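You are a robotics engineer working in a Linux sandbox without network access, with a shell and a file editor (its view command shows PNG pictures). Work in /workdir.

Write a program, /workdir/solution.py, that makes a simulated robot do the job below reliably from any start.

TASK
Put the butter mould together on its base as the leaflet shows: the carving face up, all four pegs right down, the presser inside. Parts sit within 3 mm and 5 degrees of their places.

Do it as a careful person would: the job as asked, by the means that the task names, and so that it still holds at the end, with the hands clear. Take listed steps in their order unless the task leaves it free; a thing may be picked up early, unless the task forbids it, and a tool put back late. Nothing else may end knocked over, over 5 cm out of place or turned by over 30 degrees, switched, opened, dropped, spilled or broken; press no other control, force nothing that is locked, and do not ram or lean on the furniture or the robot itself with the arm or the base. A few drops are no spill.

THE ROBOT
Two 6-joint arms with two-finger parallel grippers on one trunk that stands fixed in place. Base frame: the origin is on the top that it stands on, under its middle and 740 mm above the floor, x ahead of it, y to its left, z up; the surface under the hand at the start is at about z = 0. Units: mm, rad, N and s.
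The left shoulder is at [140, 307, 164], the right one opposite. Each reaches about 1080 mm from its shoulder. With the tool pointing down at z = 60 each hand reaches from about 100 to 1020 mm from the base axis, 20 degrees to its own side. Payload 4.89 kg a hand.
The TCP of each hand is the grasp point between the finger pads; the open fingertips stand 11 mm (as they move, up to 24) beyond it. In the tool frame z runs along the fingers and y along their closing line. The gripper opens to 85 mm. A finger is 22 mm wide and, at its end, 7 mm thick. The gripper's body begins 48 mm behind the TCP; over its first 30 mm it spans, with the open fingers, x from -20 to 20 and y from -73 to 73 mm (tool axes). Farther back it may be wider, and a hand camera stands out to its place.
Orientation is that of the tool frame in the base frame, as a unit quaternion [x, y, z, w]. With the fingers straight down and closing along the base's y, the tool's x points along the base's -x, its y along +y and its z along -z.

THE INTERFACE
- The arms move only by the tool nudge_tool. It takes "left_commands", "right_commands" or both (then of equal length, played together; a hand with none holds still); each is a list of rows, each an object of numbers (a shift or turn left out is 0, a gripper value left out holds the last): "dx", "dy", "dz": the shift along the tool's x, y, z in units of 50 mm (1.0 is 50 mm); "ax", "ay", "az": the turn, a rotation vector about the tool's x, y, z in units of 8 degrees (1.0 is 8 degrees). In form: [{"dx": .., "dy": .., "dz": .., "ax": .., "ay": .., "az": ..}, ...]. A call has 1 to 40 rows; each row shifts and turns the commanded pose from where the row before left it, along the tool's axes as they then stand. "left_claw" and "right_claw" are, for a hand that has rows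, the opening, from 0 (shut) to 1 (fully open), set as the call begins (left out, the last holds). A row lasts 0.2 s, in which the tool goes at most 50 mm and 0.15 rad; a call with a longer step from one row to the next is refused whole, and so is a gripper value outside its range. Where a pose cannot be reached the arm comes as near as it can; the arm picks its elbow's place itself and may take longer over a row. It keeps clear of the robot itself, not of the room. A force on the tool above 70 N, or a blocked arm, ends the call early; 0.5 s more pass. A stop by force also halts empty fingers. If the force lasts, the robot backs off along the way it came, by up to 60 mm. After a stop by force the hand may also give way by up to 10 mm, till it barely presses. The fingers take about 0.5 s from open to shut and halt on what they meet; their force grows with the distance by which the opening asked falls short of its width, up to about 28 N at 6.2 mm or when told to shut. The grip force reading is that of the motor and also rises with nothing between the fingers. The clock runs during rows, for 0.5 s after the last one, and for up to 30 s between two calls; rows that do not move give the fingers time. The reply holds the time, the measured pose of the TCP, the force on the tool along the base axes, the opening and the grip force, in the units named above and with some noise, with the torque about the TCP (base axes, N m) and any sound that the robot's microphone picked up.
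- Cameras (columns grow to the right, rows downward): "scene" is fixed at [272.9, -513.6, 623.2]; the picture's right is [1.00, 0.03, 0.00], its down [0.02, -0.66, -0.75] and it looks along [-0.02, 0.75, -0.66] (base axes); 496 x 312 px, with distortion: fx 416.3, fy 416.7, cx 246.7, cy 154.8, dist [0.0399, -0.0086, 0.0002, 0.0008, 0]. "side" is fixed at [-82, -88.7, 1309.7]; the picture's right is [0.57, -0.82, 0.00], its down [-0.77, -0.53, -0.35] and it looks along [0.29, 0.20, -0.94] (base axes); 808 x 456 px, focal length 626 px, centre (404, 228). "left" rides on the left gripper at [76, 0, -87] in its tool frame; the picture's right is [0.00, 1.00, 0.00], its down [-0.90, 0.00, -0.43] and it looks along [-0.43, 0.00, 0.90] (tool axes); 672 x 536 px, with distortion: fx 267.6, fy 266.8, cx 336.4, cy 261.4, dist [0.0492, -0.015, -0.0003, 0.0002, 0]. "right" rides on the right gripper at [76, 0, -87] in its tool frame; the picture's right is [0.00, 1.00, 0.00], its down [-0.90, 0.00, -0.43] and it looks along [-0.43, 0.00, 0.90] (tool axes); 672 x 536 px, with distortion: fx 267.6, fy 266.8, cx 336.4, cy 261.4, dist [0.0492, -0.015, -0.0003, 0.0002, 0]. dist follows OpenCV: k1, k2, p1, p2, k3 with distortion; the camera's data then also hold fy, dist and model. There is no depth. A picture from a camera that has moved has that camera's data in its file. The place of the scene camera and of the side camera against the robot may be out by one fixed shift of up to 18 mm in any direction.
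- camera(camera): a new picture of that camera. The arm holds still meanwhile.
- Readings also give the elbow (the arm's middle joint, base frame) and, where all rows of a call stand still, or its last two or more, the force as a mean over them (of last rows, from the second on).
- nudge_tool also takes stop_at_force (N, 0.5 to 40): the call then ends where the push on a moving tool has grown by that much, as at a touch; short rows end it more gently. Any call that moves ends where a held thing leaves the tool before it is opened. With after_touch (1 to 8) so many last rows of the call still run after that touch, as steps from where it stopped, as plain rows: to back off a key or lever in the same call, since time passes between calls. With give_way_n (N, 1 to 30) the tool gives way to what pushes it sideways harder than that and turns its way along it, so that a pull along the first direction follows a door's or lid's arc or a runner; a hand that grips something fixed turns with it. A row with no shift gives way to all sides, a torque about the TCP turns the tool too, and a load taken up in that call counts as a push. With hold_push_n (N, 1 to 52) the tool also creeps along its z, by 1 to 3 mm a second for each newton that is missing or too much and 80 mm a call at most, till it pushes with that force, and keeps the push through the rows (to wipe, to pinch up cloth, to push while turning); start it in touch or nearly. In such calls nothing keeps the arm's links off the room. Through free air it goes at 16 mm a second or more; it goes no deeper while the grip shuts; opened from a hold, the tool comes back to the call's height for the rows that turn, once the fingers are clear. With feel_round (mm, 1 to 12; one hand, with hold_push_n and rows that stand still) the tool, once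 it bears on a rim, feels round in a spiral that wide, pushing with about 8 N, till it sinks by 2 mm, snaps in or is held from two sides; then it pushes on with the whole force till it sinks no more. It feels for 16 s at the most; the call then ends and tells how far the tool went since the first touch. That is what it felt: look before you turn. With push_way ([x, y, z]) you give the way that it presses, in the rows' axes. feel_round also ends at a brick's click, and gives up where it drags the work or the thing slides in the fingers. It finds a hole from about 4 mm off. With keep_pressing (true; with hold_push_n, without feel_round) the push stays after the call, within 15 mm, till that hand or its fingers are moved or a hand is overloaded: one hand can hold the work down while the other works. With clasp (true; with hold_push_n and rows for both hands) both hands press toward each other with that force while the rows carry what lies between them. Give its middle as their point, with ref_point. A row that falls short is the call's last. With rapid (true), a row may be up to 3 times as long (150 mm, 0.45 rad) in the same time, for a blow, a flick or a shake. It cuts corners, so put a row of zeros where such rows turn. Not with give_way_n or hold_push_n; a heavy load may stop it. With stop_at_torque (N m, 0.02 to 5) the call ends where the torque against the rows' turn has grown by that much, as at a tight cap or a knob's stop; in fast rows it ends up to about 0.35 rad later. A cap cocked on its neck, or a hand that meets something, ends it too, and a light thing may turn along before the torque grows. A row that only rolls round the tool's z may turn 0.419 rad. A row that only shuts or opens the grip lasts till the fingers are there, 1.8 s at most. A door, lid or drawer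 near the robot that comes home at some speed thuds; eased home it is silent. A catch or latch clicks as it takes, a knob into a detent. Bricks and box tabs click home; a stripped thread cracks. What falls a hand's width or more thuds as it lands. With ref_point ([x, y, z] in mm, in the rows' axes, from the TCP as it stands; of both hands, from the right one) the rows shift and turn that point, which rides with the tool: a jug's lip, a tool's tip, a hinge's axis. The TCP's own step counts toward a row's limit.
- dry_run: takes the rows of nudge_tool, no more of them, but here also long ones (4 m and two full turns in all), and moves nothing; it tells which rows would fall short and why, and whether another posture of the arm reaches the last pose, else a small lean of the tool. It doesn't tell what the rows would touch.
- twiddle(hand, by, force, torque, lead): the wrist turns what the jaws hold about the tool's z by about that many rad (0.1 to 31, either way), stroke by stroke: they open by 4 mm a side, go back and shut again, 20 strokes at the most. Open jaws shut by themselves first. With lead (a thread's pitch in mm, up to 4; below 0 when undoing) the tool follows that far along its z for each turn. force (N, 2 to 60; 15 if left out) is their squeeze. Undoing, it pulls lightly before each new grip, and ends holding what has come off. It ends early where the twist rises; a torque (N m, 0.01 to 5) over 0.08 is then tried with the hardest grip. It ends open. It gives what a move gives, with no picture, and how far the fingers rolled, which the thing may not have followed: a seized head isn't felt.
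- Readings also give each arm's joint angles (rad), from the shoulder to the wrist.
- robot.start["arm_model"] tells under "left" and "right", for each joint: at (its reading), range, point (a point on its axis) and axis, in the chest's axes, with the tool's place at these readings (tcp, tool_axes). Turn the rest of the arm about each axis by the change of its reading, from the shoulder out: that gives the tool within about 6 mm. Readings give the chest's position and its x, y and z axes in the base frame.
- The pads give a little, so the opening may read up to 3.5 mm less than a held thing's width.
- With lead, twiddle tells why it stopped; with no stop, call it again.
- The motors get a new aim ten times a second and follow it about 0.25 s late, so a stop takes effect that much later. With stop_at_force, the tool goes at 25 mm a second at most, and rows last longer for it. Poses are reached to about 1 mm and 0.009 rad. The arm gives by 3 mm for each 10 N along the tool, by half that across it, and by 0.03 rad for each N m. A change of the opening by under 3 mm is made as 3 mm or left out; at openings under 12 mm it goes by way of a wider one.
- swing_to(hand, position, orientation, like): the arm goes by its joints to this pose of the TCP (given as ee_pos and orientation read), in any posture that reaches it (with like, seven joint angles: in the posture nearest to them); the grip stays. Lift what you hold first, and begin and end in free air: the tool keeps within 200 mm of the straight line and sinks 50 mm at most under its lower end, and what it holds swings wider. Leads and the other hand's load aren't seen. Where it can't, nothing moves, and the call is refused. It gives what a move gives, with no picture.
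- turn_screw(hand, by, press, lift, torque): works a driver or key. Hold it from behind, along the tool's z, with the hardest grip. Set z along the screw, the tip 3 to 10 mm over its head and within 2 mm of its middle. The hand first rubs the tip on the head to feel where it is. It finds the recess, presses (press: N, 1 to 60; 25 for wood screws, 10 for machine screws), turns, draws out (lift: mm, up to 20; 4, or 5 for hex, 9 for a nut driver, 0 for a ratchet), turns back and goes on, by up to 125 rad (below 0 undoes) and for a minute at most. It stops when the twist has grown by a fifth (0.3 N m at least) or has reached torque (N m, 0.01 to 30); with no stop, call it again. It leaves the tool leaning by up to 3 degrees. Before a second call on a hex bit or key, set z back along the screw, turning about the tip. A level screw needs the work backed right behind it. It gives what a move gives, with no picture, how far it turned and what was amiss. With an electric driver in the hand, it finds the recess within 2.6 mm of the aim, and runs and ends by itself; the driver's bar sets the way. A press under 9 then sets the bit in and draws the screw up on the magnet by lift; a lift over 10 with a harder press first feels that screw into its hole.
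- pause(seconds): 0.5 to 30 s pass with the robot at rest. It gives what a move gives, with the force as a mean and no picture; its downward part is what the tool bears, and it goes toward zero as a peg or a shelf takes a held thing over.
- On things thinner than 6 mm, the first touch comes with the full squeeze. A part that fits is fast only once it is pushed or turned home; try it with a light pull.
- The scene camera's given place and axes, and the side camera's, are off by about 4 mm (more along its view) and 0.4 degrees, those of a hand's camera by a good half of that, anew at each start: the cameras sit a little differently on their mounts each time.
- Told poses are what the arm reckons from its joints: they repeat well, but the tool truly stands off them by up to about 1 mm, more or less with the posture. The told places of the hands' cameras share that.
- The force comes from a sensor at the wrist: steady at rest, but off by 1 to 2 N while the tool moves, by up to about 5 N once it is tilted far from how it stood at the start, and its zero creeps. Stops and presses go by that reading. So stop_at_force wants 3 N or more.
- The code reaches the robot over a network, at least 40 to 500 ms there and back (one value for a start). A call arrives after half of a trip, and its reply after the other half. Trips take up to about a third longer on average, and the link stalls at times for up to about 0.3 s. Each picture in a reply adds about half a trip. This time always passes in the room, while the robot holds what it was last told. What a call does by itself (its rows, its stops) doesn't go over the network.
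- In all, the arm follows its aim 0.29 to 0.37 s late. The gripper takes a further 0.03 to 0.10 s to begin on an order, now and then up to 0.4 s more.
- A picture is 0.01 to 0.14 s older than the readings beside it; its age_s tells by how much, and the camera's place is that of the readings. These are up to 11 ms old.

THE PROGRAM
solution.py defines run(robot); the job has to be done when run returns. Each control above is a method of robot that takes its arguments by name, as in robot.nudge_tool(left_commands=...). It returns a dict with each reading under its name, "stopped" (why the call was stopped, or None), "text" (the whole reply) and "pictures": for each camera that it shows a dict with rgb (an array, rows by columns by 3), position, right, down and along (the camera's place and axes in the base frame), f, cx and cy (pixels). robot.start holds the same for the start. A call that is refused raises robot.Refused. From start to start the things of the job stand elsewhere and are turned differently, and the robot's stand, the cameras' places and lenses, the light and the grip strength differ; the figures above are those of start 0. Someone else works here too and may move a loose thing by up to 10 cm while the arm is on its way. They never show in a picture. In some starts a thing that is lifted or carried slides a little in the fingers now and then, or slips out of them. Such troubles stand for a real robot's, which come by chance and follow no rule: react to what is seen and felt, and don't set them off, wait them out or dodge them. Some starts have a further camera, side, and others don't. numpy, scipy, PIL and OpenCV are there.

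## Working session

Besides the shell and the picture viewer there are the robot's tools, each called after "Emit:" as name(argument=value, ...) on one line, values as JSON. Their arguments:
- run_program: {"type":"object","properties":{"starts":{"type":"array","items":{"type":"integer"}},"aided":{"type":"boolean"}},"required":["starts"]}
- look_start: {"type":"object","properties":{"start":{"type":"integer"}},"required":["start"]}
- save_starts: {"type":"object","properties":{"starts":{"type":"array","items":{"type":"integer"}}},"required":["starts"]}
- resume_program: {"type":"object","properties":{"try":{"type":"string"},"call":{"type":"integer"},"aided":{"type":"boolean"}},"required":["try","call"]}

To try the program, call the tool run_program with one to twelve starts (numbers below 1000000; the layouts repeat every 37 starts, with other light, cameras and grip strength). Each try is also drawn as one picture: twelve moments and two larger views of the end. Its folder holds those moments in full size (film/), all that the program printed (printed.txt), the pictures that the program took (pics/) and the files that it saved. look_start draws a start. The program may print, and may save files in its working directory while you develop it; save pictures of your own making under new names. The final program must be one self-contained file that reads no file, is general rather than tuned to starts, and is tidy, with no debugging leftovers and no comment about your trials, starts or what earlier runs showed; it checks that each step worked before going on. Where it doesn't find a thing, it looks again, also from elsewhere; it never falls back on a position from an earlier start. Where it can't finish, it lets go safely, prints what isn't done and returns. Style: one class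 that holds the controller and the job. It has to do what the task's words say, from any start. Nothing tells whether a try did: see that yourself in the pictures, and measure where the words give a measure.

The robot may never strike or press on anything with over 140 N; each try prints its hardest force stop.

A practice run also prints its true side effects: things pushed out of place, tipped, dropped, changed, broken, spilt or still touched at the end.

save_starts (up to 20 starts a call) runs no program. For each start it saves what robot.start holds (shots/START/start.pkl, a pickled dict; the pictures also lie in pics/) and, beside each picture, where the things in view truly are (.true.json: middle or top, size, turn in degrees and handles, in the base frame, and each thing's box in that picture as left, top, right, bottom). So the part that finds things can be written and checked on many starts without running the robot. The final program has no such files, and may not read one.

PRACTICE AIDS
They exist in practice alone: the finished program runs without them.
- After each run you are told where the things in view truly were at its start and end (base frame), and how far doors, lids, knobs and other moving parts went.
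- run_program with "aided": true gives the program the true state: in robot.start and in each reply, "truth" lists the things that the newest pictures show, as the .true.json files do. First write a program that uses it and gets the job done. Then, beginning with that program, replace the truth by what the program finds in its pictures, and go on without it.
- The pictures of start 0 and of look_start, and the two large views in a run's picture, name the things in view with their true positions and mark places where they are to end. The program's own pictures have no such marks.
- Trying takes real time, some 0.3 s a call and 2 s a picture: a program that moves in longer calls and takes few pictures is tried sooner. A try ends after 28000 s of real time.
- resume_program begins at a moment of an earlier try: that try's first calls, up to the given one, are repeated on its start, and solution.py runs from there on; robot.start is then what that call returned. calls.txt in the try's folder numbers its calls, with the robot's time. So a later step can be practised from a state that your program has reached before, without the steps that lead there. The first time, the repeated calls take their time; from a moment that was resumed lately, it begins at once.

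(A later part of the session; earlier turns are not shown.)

View /workdir/a.jpg

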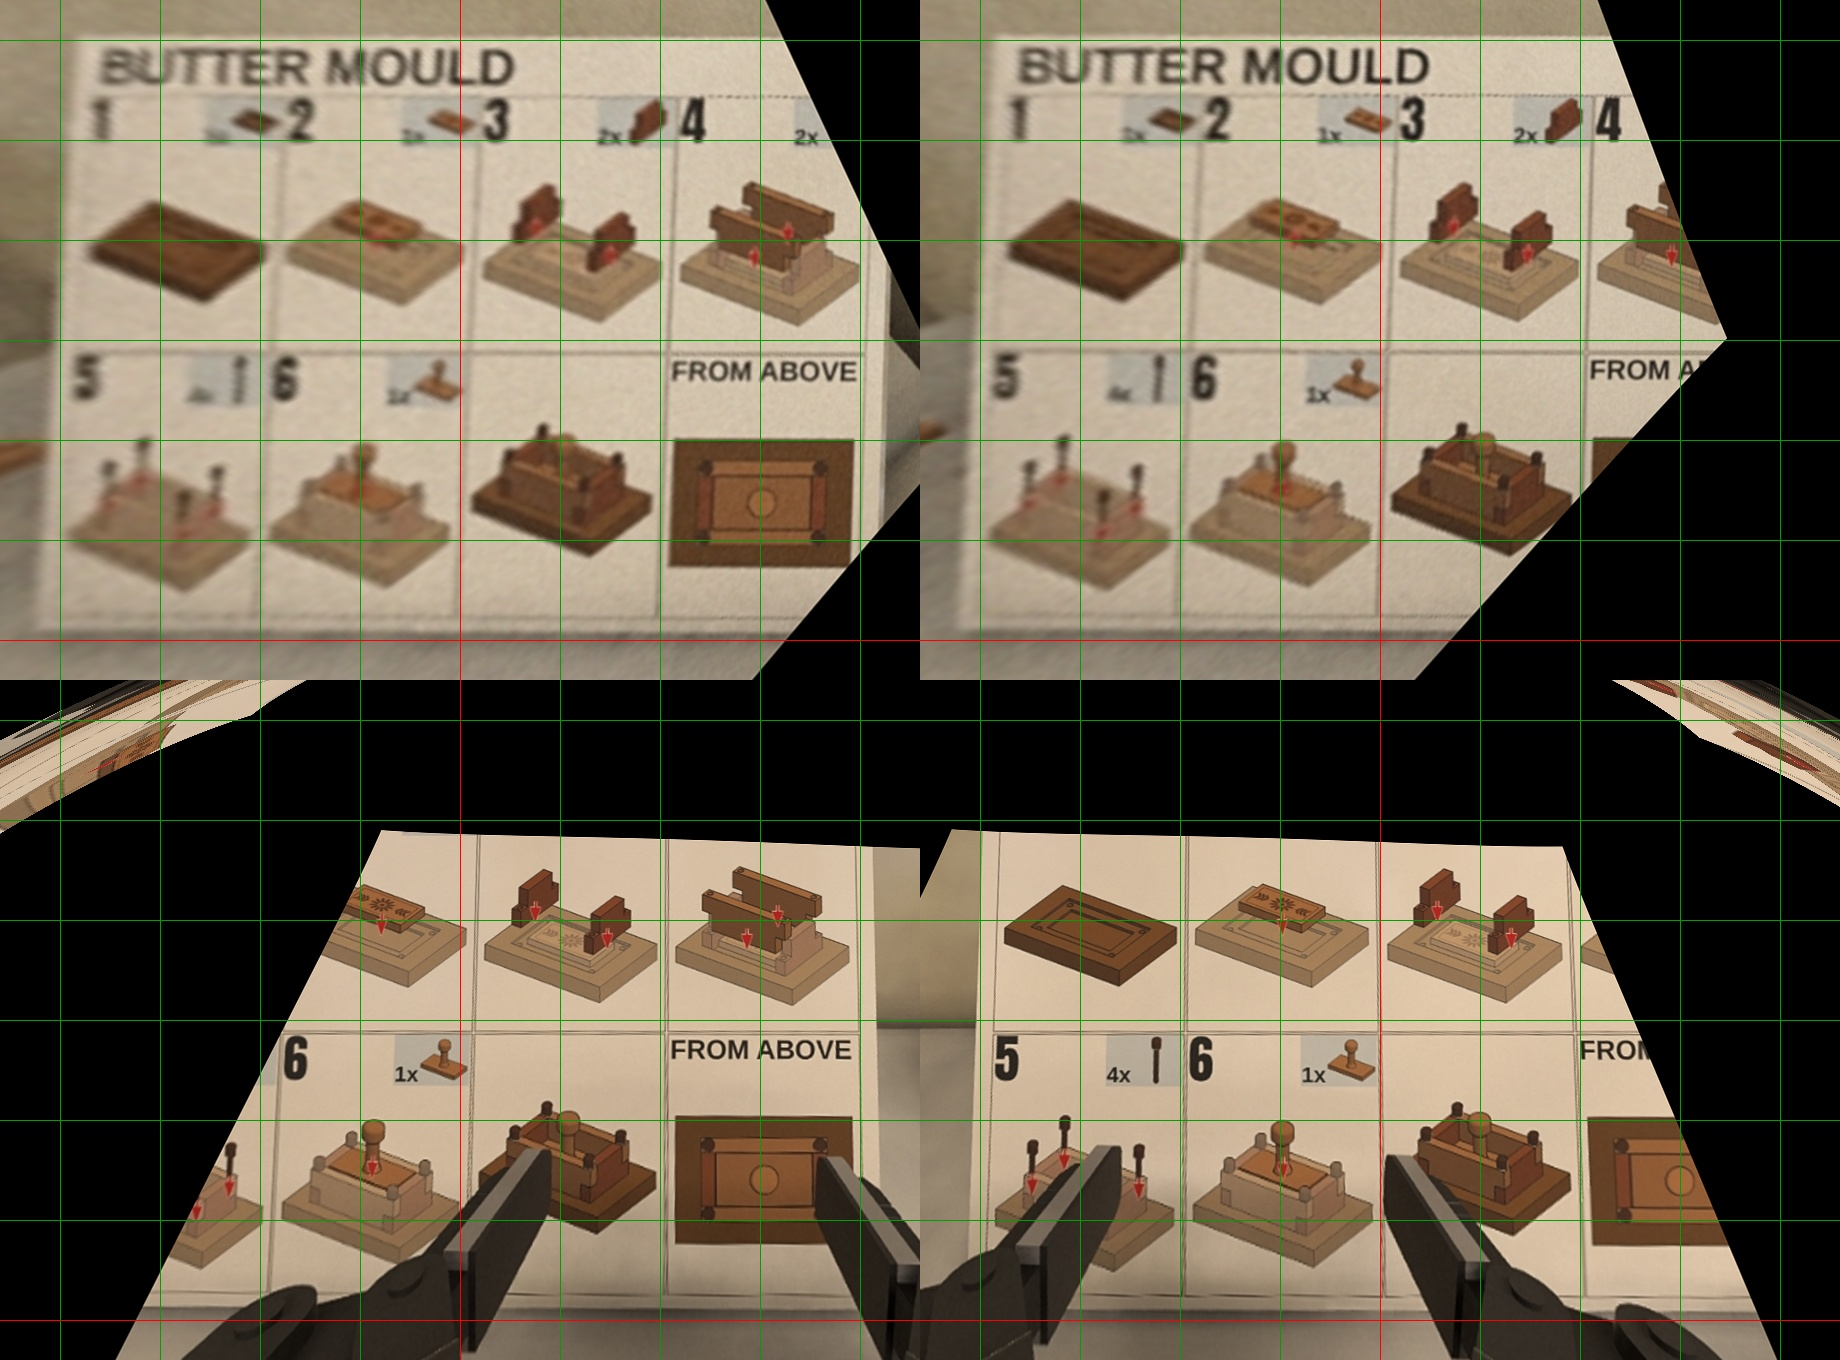

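```bash
cd /workdir; ls; ls dev runs; cat dev/lib0.py; cat dev/kin.py; cat tl.py
```

```text
a.jpg
a.png
b.png
base.png
block.png
dev
end.png
lay.py
lay0.png
lay1.png
m0.jpg
m1.jpg
mont.py
pics
presser.png
runs
shots
side.png
solution.py
start0
tl.py
dev:
fingers.py
kin.py
leaf.py
lib0.py
meas.py
meas2.py
probe.py
tri.py

runs:
003_start0
004_start0
005_start0
006_start20
007_start20
008_start20
import numpy as np, pickle, cv2
np.set_printoptions(suppress=True,linewidth=200,precision=2)
from scipy.spatial.transform import Rotation as Rot
def down(yaw,pitch=0):
    return Rot.from_euler('z',yaw).as_matrix()@Rot.from_euler('y',pitch).as_matrix()@np.diag([-1.,1,-1])
class Bot:
    def __init__(s,robot):
        s.r=robot; s.last=robot.start; s.n=0
        s.cmd={h:s.pose(h) for h in('left','right')}
    def pose(s,h):
        return np.array(s.last[h+'_ee_pos'],float),Rot.from_quat(s.last[h+'_orientation']).as_matrix()
    def rows(s,p,R,p1,R1,step=40,ang=0.12):
        rv=Rot.from_matrix(R.T@R1).as_rotvec()
        n=int(max(1,np.ceil(np.linalg.norm(p1-p)/step),np.ceil(np.linalg.norm(rv)/ang)))
        out=[]
        for i in range(n):
            Ri=R@Rot.from_rotvec(rv*i/n).as_matrix()
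            d=Ri.T@(p1-p)/n/50; a=np.degrees(rv/n)/8
            out.append(dict(dx=d[0],dy=d[1],dz=d[2],ax=a[0],ay=a[1],az=a[2]))
        return [{k:float(v) for k,v in r.items()} for r in out]
    def move(s,h,p1,R1=None,step=40,claw=None,still=1,**kw):
        p,R=s.cmd[h]
        if R1 is None: R1=R
        p1=np.array(p1,float)
        rows=s.rows(p,R,p1,R1,step)+[{}]*still
        if claw is not None: kw[h+'_claw']=claw
        while rows:
            s.last=s.r.nudge_tool(**{h+'_commands':rows[:40]},**kw); rows=rows[40:]
        p,R=s.pose(h)
        s.cmd[h]=(p1,R1)
        if s.last['stopped'] or np.linalg.norm(p-p1)>5: s.cmd[h]=(p,R)
        print('move',h,np.round(p1,1),'err',p-p1,np.round(np.degrees(Rot.from_matrix(R@R1.T).as_rotvec()),2),s.last['stopped'],s.last['t'],'F',s.last[h+'_ft_force'],'w',s.last[h+'_width'])
        return s.last
    def pic(s,c,name=None):
        o=s.r.camera(camera=c)
        p=o['pictures'][c]
        pickle.dump(dict(p,hand=c,**{k:v for k,v in s.last.items() if k!='pictures'}),open(f'{name or s.n}.pkl','wb')); s.n+=1
        return p
import numpy as np
from scipy.spatial.transform import Rotation as Rot
UP=np.array([0,0,1.])
MIRROR={'right':np.array([1,1,1.]),'left':np.array([1,-1,1.])}
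FOOT=np.array([60,-420,164.])
def solve_arm(h,p,R):
    m=MIRROR[h]; z=R[:,2]*m; x=R[:,0]*m
    w=p*m-242*z-FOOT
    rho=np.hypot(w[0],w[1])
    if rho<136: return None
    q0=np.arctan2(w[1],w[0])-np.arcsin(134/rho)
    u=np.array([np.cos(q0),np.sin(q0),0]); n=np.array([-u[1],u[0],0])
    e=np.cross(z,n); e/=np.linalg.norm(e)
    w2=w-100*e; a,b=w2@u,w2[2]
    c=(a*a+b*b-425**2-392**2)/(2*425*392)
    if abs(c)>1: return None
    q3=np.arccos(c); q1=np.arctan2(a,b)-np.arctan2(392*np.sin(q3),425+392*c)
    phi=np.arctan2(-e[2],e@u); q4=q1+q3-phi; q5=np.arccos(z@n)
    q6=np.arctan2(np.cross(e,-x)@z,-x@e)
    el=FOOT+425*(np.sin(q1)*u+np.cos(q1)*UP); W1=FOOT+w2-134*n; W2=FOOT+w2; W3=FOOT+w
    f=(W1-el)/392
    caps={'column':(FOOT-160*UP,FOOT+20*UP,60),'shoulder':(FOOT+38*n,FOOT+158*n,60),'upper':(FOOT+138*n,FOOT+138*n+(el-FOOT)*400/425,50),
      'elbow':(el+27*n,el+147*n,55),'fore':(el+7*n+10*f,el+7*n+390*f,38),'w1':(W1-13*n,W1+127*n,40),'w2':(W2-10*e,W2+110*e,40),'w3':(W3-20*z,W3+100*z,40)}
    caps={k:(a*m,b*m,r) for k,(a,b,r) in caps.items()}
    T=lambda *v:p+R@np.array(v,float)
    caps.update(body=(T(0,0,-140),T(0,0,-85),38),cam=(T(80,-5,-98),T(80,5,-98),20),knuckle=(T(0,-55,-60),T(0,55,-60),20),link=(T(0,-58,-25),T(0,58,-25),15),tips=(T(0,-45,5),T(0,45,5),12))
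    return np.array([q0,q1,0,q3,q4,q5,q6]),caps
MAST={'pole':(np.array([0,0,100.]),np.array([-190,0,1000.]),17),'foot':(np.array([0,0,0.]),np.array([0,0,30.]),50),'bracket':(np.array([-85,0,100.]),np.array([45,0,100.]),30)}
def segdist(a,b,c,d):
    u,v,w=b-a,d-c,a-c
    A,B,C,D,E=u@u,u@v,v@v,u@w,v@w
    s=np.clip((B*E-C*D)/max(A*C-B*B,1e-6),0,1); t=np.clip((B*s+E)/C,0,1); s=np.clip((B*t-D)/A,0,1)
    return np.linalg.norm(w+s*u-t*v)
def gaps(c,o):
    out=[]
    def g(k,l,a,b): out.append((segdist(a[0],a[1],b[0],b[1])-a[2]-b[2],k,l))
    for k in c:
        if k not in('column',):
            for l in MAST: g(k,l,c[k],MAST[l])
            for l in o: g(k,'o_'+l,c[k],o[l])
        if k in('w1','w2','w3','body','cam','knuckle','link','tips'):
            for l in('column','shoulder','upper'): g(k,l,c[k],c[l])
        if k in('body','cam','knuckle','link','tips'):
            g(k,'fore',c[k],c['fore'])
    return sorted(out)
import json,glob,pickle,numpy as np
def truth(s):
    th={}
    for f in sorted(glob.glob(f'shots/{s}/pics/*.true.json')):
        for t in json.load(open(f))['things']:
            k=(t['name'],tuple(t['centre']))
            th.setdefault(k,dict(t,cams=[]))['cams'].append(f.split('_')[-1].split('.')[0])
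    return list(th.values())
if __name__=='__main__':
    for s in range(37):
        st=pickle.load(open(f'shots/{s}/start.pkl','rb'))
        print('==',s,st['left_ee_pos'],st['right_ee_pos'],list(st['pictures']),st['chest position'],st['pictures']['scene']['position'], st['pictures'].get('side',{}).get('position'))
        if s<8:
          for t in sorted(truth(s),key=lambda t:t['name']):
            print('   ',t['name'],t['centre'],t['size'],t['yaw'],t['tilt'],t['cams'])
```

```bash
cd /workdir; cat dev/meas.py; cat shots/0/pics/000_scene.true.json | head -c 5000; ls shots/0/pics; ls runs/007*/
```

```text
import numpy as np,cv2,pickle,sys
from scipy.spatial.transform import Rotation as Rot
from scipy.optimize import least_squares
from scipy.ndimage import gaussian_filter1d
np.set_printoptions(suppress=True,linewidth=200,precision=2)
def project(v,P,R=None,p=None):
    R=v['R'] if R is None else R; p=v['p'] if p is None else p
    q=(P-p)@R; x,y=q[:,0]/q[:,2],q[:,1]/q[:,2]; k1,k2,p1,p2,k3=v['dist']; r=x*x+y*y
    g=1+r*(k1+r*(k2+r*k3))
    return np.stack([v['f']*(x*g+2*p1*x*y+p2*(r+2*x*x))+v['cx'],v['fy']*(y*g+p1*(r+2*y*y)+2*p2*x*y)+v['cy']],1)
def load(f):
    v=pickle.load(open(f,'rb')); R=np.array([v['right'],v['down'],v['along']]).T
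    u,_,w=np.linalg.svd(R); v['R']=u@w; v['p']=np.array(v['position']); v['img']=v['rgb'].astype(np.float32); return v
def seg(a,b,n):
    a,b=np.array(a,float),np.array(b,float); t=(np.arange(n)+1.)/(n+1)
    return a+t[:,None]*(b-a),np.tile((b-a)/np.linalg.norm(b-a),(n,1))
def rect(a,b,z,n=20):
    c=[(a,b,z),(-a,b,z),(-a,-b,z),(a,-b,z)]
    return [seg(c[i],c[(i+1)%4],n) for i in range(4)]
def circ(x,y,z,r,n=16):
    t=np.arange(n)*2*np.pi/n
    return [(np.stack([x+r*np.cos(t),y+r*np.sin(t),z+0*t],1),np.stack([-np.sin(t),np.cos(t),0*t],1))]
def prism(prof,h,n=10):
    o=[]
    for i in range(len(prof)):
        (x,z),(x2,z2)=prof[i],prof[(i+1)%len(prof)]
        o+=[seg((x,-h,z),(x,h,z),5),seg((x,h,z),(x2,h,z2),n),seg((x,-h,z),(x2,-h,z2),n)]
    return o
def verts(a,b,z0,z1,n=5): return [seg((i*a,j*b,z0),(i*a,j*b,z1),n) for i in(1,-1) for j in(1,-1)]
def hidden(c,P,boxes,e=0.15):
    d=P-c; out=np.zeros(len(P),bool)
    for lo,hi in boxes:
        t0=(np.array(lo)+e-c)/d;t1=(np.array(hi)-e-c)/d
        a=np.minimum(t0,t1).max(1);b=np.maximum(t0,t1).min(1)
        out|=(a<b)&(a<1)
    return out
def base(g):
    e=rect(g['A'],g['B'],g['H'])+rect(g['A'],g['B'],0)+verts(g['A'],g['B'],0,g['H'])+rect(g['a1'],g['b1'],g['H'])+rect(g['a1'],g['b1'],g['z1'])+rect(g['a2'],g['b2'],g['z1'])+rect(g['a2'],g['b2'],g['z2'])
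    for i in(1,-1):
        for j in(1,-1): e+=circ(i*g['hx'],j*g['hy'],g['z1'],g['r'])
    def ring(a,b,z): return [((a,-70,0),(100,70,z)),((-100,-70,0),(-a,70,z)),((-100,b,0),(100,70,z)),((-100,-70,0),(100,-b,z))]
    return e,[((-100,-70,0),(100,70,g['z2']))]+ring(g['a1'],g['b1'],g['H'])+ring(g['a2'],g['b2'],g['z1'])
def end(g):
    A,a,z,H,h=g['A'],g['a'],g['z'],g['H'],g['h']
    return prism([(A,0),(A,z),(a,z),(a,H),(-a,H),(-a,z),(-A,z),(-A,0)],h)+circ(g['hx'],0,z,g['r'])+circ(-g['hx'],0,z,g['r']),[((-A,-h,0),(A,h,z)),((-a,-h,0),(a,h,H))]
def side(g):
    A,a,z,H,h=g['A'],g['a'],g['z'],g['H'],g['h']
    return prism([(a,0),(a,z),(A,z),(A,H),(-A,H),(-A,z),(-a,z),(-a,0)],h)+circ(g['hx'],0,H,g['r'])+circ(-g['hx'],0,H,g['r']),[((-A,-h,z),(A,h,H)),((-a,-h,0),(a,h,H))]
def slab(g):
    return rect(g['A'],g['B'],g['H'])+rect(g['A'],g['B'],0)+verts(g['A'],g['B'],0,g['H']),[((-g['A'],-g['B'],0),(g['A'],g['B'],g['H']))]
def find(v,uv,n,rad):
    s=np.arange(-rad-2,rad+2.01,0.25); t=np.stack([-n[:,1],n[:,0]],1)
    prof=0
    for k in(-1,0,1):
        q=(uv+k*t)[:,None]+s[None,:,None]*n[:,None]
        prof=prof+cv2.remap(v['img'],q[...,0].astype(np.float32),q[...,1].astype(np.float32),cv2.INTER_CUBIC)/3
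    g=np.linalg.norm(gaussian_filter1d(prof,2,axis=1,order=1),axis=2)*4
    pk=np.zeros_like(g); pk[:,1:-1]=g[:,1:-1]*((g[:,1:-1]>=g[:,2:])&(g[:,1:-1]>g[:,:-2]))
    pk*=np.exp(-0.5*(s/rad)**2)*(abs(s)<=rad)
    i=np.clip(pk.argmax(1),1,len(s)-2); k=np.arange(len(i))
    a,b,c=g[k,i-1],g[k,i],g[k,i+1]
    off=s[i]+0.25*0.5*(a-c)/np.minimum(a-2*b+c,-1e-6)
    return off,b*(pk[k,i]>0)
def fit(files,model,g0,free,pose,name,rads=(7,5,3,2,1.5,1.2),lock=(),pp=0.0):
    V=[load(f) for f in files]; g=dict(g0)
    Rz=Rot.from_euler('z',pose[2],degrees=True).as_matrix(); o=np.array([pose[0],pose[1],0.])
    for v in V: v['R']=Rz.T@v['R']; v['p']=Rz.T@(v['p']-o); v['cx']+=pp; v['cy']+=pp
    x=np.r_[[g[k] for k in free],np.zeros(9+6*len(V))]; nf=len(free)
    def cams(x):
        m=x[nf:nf+6]; ob=x[nf+6:nf+9]; Ro=Rot.from_euler('z',ob[2]/100).as_matrix(); out=[]
        for i,v in enumerate(V):
            w=m+x[nf+9+6*i:nf+15+6*i]
            out.append((Ro@v['R']@Rot.from_rotvec(w[3:]/500).as_matrix(),Ro@(v['p']+v['R']@w[:3])+[ob[0],ob[1],0]))
        return out
    def geo(x):
        gg=dict(g,**dict(zip(free,x[:nf]))); e,b=model(gg)
        return np.vstack([a for a,_ in e]),np.vstack([a for _,a in e]),b
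    for it,rad in enumerate(rads):
        P,T,B=geo(x); obs=[]
        for v,(R,p) in zip(V,cams(x)):
            uv=project(v,P,R,p); t=project(v,P+0.1*T,R,p)-uv; L=np.linalg.norm(t,axis=1); t/=L[:,None]; n=np.stack([t[:,1],-t[:,0]],1)
            ok=~hidden(p,P,B)&(uv[:,0]>8)&(uv[:,0]<664)&(uv[:,1]>8)&(uv[:,1]<420)&((uv[:,1]<292)|(abs(uv[:,0]-336)<78))&(L>0.03)
            off,st=find(v,uv,n,rad); ok&=st>4
            obs.append((ok,uv[ok]+off[ok,None]*n[ok],n[ok],np.minimum(st[ok]/15,1)))
        def res(x):
            P,T,B=geo(x); r=[]
            for v,(R,p),(ok,q,n,w) in zip(V,cams(x),obs): r.append(((project(v,P[ok],R,p)-q)*n).sum(1)*w/(0.2*rad))
            return np.concatenate(r+[x[nf:nf+6]/2,x[nf+9:]/0.3,(x[:nf]-[g0[k] for k in free])*(30 if it<2 else 0.3)])
        x=least_squares(res,x,loss='soft_l1').x
    print(name,{k:round(float(a),2) for k,a in zip(free,x)},'mount',x[nf:nf+6],'obj',x[nf+6:nf+9],'med',np.median(abs(res(x)))*0.2*rad)
    print(x[nf+9:].reshape(-1,6))
    ims=[]
    P,T,B=geo(x)
    for v,(R,p),(ok,q,n,w) in zip(V,cams(x),obs):
        uv=project(v,P[ok],R,p)-pp; c=uv.mean(0).astype(int); S=3; x0,y0=np.clip(c[0]-110,0,450),np.clip(c[1]-100,0,330)
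        im=cv2.resize(v['rgb'][y0:y0+200,x0:x0+220,::-1],None,fx=S,fy=S,interpolation=cv2.INTER_CUBIC)
        for a in uv: cv2.circle(im,tuple(np.round(((a-[x0,y0]+.5)*S-.5)*16).astype(int)),12,(0,255,0),-1,cv2.LINE_AA,4)
        ims.append(im)
    cv2.imwrite(f'{name}.png',np.hstack(ims[:3]))
    return V,cams(x)
if __name__=='__main__':
    D='runs/006_start20/'
    for pp in(0,-0.5):
        fit([D+f'base{i}.pkl' for i in range(5)],base,dict(A=100,B=70,H=26,a1=71.5,b1=46.5,z1=23,a2=55,b2=30,z2=20,hx=63,hy=38,r=4.6),['A','B','H','a1','b1','z1','a2','b2','z2','hx','hy','r'],(293,198,90),'base',pp=pp)
    fit([D+f'end{i}.pkl' for i in range(6)],end,dict(A=46,a=30,z=27.5,H=55,h=8,hx=38,r=4.6),['A','a','z','H','h','hx','r'],(258,-111,101),'end')
    fit([D+f'side{i}.pkl' for i in range(5)],side,dict(A=71,a=55,z=27.5,H=55,h=8,hx=63,r=4.6),['A','a','z','H','h','hx','r'],(428,471,10),'side')
    fit([D+f'presser{i}.pkl' for i in (0,1,3,4,5)],slab,dict(A=54,B=29,H=12),['A','B','H'],(125,-205,6),'presser')
    fit([D+f'block{i}.pkl' for i in range(5)],slab,dict(A=100,B=25,H=36),['A','B','H'],(463,-6,-77),'block')
{"time_s": 0.0, "things": [{"name": "mould base", "centre": [276.0, 218.0, 13.0], "size": [200.0, 140.0, 26.0], "yaw": 13.0, "tilt": 0, "foot_top_z": [0.0, 26.0], "box": [204, 115, 303, 173]}, {"name": "carved plate", "centre": [19.0, 102.0, 7.0], "size": [109.0, 59.0, 14.0], "yaw": 5.0, "tilt": 0, "foot_top_z": [0.0, 14.0], "box": [103, 165, 156, 190]}, {"name": "end board", "centre": [140.0, 54.0, 28.0], "size": [92.0, 16.0, 55.0], "yaw": 22.0, "tilt": 0, "foot_top_z": [0.0, 55.0], "box": [157, 173, 206, 206]}, {"name": "side board", "centre": [276.0, 403.0, 28.0], "size": [142.0, 16.0, 55.0], "yaw": -58.0, "tilt": 0, "foot_top_z": [0.0, 55.0], "box": [236, 70, 271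, 112]}, {"name": "end board", "centre": [115.0, 245.0, 28.0], "size": [92.0, 16.0, 55.0], "yaw": -55.0, "tilt": 0, "foot_top_z": [0.0, 55.0], "box": [170, 112, 195, 150]}, {"name": "side board", "centre": [414.0, 447.0, 28.0], "size": [142.0, 16.0, 55.0], "yaw": 93.0, "tilt": 0, "foot_top_z": [0.0, 55.0], "box": [298, 62, 313, 105]}, {"name": "corner peg", "centre": [334.0, 76.0, 49.0], "size": [15.0, 15.0, 81.0], "yaw": -67.0, "tilt": 0, "foot_top_z": [8.0, 89.0], "box": [276, 158, 285, 181]}, {"name": "corner peg", "centre": [353.0, 30.0, 49.0], "size": [15.0, 15.0, 81.0], "yaw": -67.0, "tilt": 0, "foot_top_z": [8.0, 89.0], "box": [288, 175, 296, 199]}, {"name": "corner peg", "centre": [373.0, -16.0, 49.0], "size": [15.0, 15.0, 81.0], "yaw": -67.0, "tilt": 0, "foot_top_z": [8.0, 89.0], "box": [300, 193, 309, 218]}, {"name": "corner peg", "centre": [392.0, -62.0, 49.0], "size": [15.0, 15.0, 81.0], "yaw": -67.0, "tilt": 0, "foot_top_z": [8.0, 89.0], "box": [313, 214, 323, 239]}, {"name": "butter presser", "centre": [164.0, -69.0, 42.0], "size": [108.0, 58.0, 84.0], "yaw": 32.0, "tilt": 0, "foot_top_z": [0.0, 84.0], "box": [151, 214, 219, 275]}, {"name": "leaflet", "centre": [549.0, 130.0, 133.0], "size": [420.0, 193.0, 265.0], "yaw": -90.0, "tilt": 0, "foot_top_z": [0.0, 265.0], "box": [323, 50, 499, 263]}, {"name": "peg block", "centre": [363.0, 7.0, 18.0], "size": [200.0, 50.0, 36.0], "yaw": -67.0, "tilt": 0, "foot_top_z": [0.0, 36.0], "box": [263, 168, 335, 265]}, {"name": "butter paddle", "centre": [430.0, 624.0, 7.0], "size": [68.0, 240.0, 13.0], "yaw": 93.0, "tilt": 0, "foot_top_z": [0.0, 13.0], "box": [265, 53, 347, 66]}, {"name": "butter paddle", "centre": [430.0, 738.0, 7.0], "size": [68.0, 240.0, 13.0], "yaw": 86.0, "tilt": 0, "foot_top_z": [0.0, 13.0], "box":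 [264, 36, 328, 49]}, {"name": "buttermilk basin", "centre": [550.0, -310.0, 43.0], "size": [200.0, 200.0, 86.0], "yaw": -90.0, "tilt": 0, "foot_top_z": [0.0, 86.0], "box": [411, 305, 483, 315]}]}000_left.json
000_left.png
000_left.true.json
000_right.json
000_right.png
000_right.true.json
000_scene.json
000_scene.png
000_scene.true.json
000_side.json
000_side.png
000_side.true.json
calls.txt
film
film.png
g0.pkl
g1.pkl
g2.pkl
g3.pkl
m0.pkl
m1.pkl
m2.pkl
m3.pkl
m4.pkl
m5.pkl
m6.pkl
pics
printed.txt
solution.py
w0.pkl
w1.pkl
w2.pkl
```

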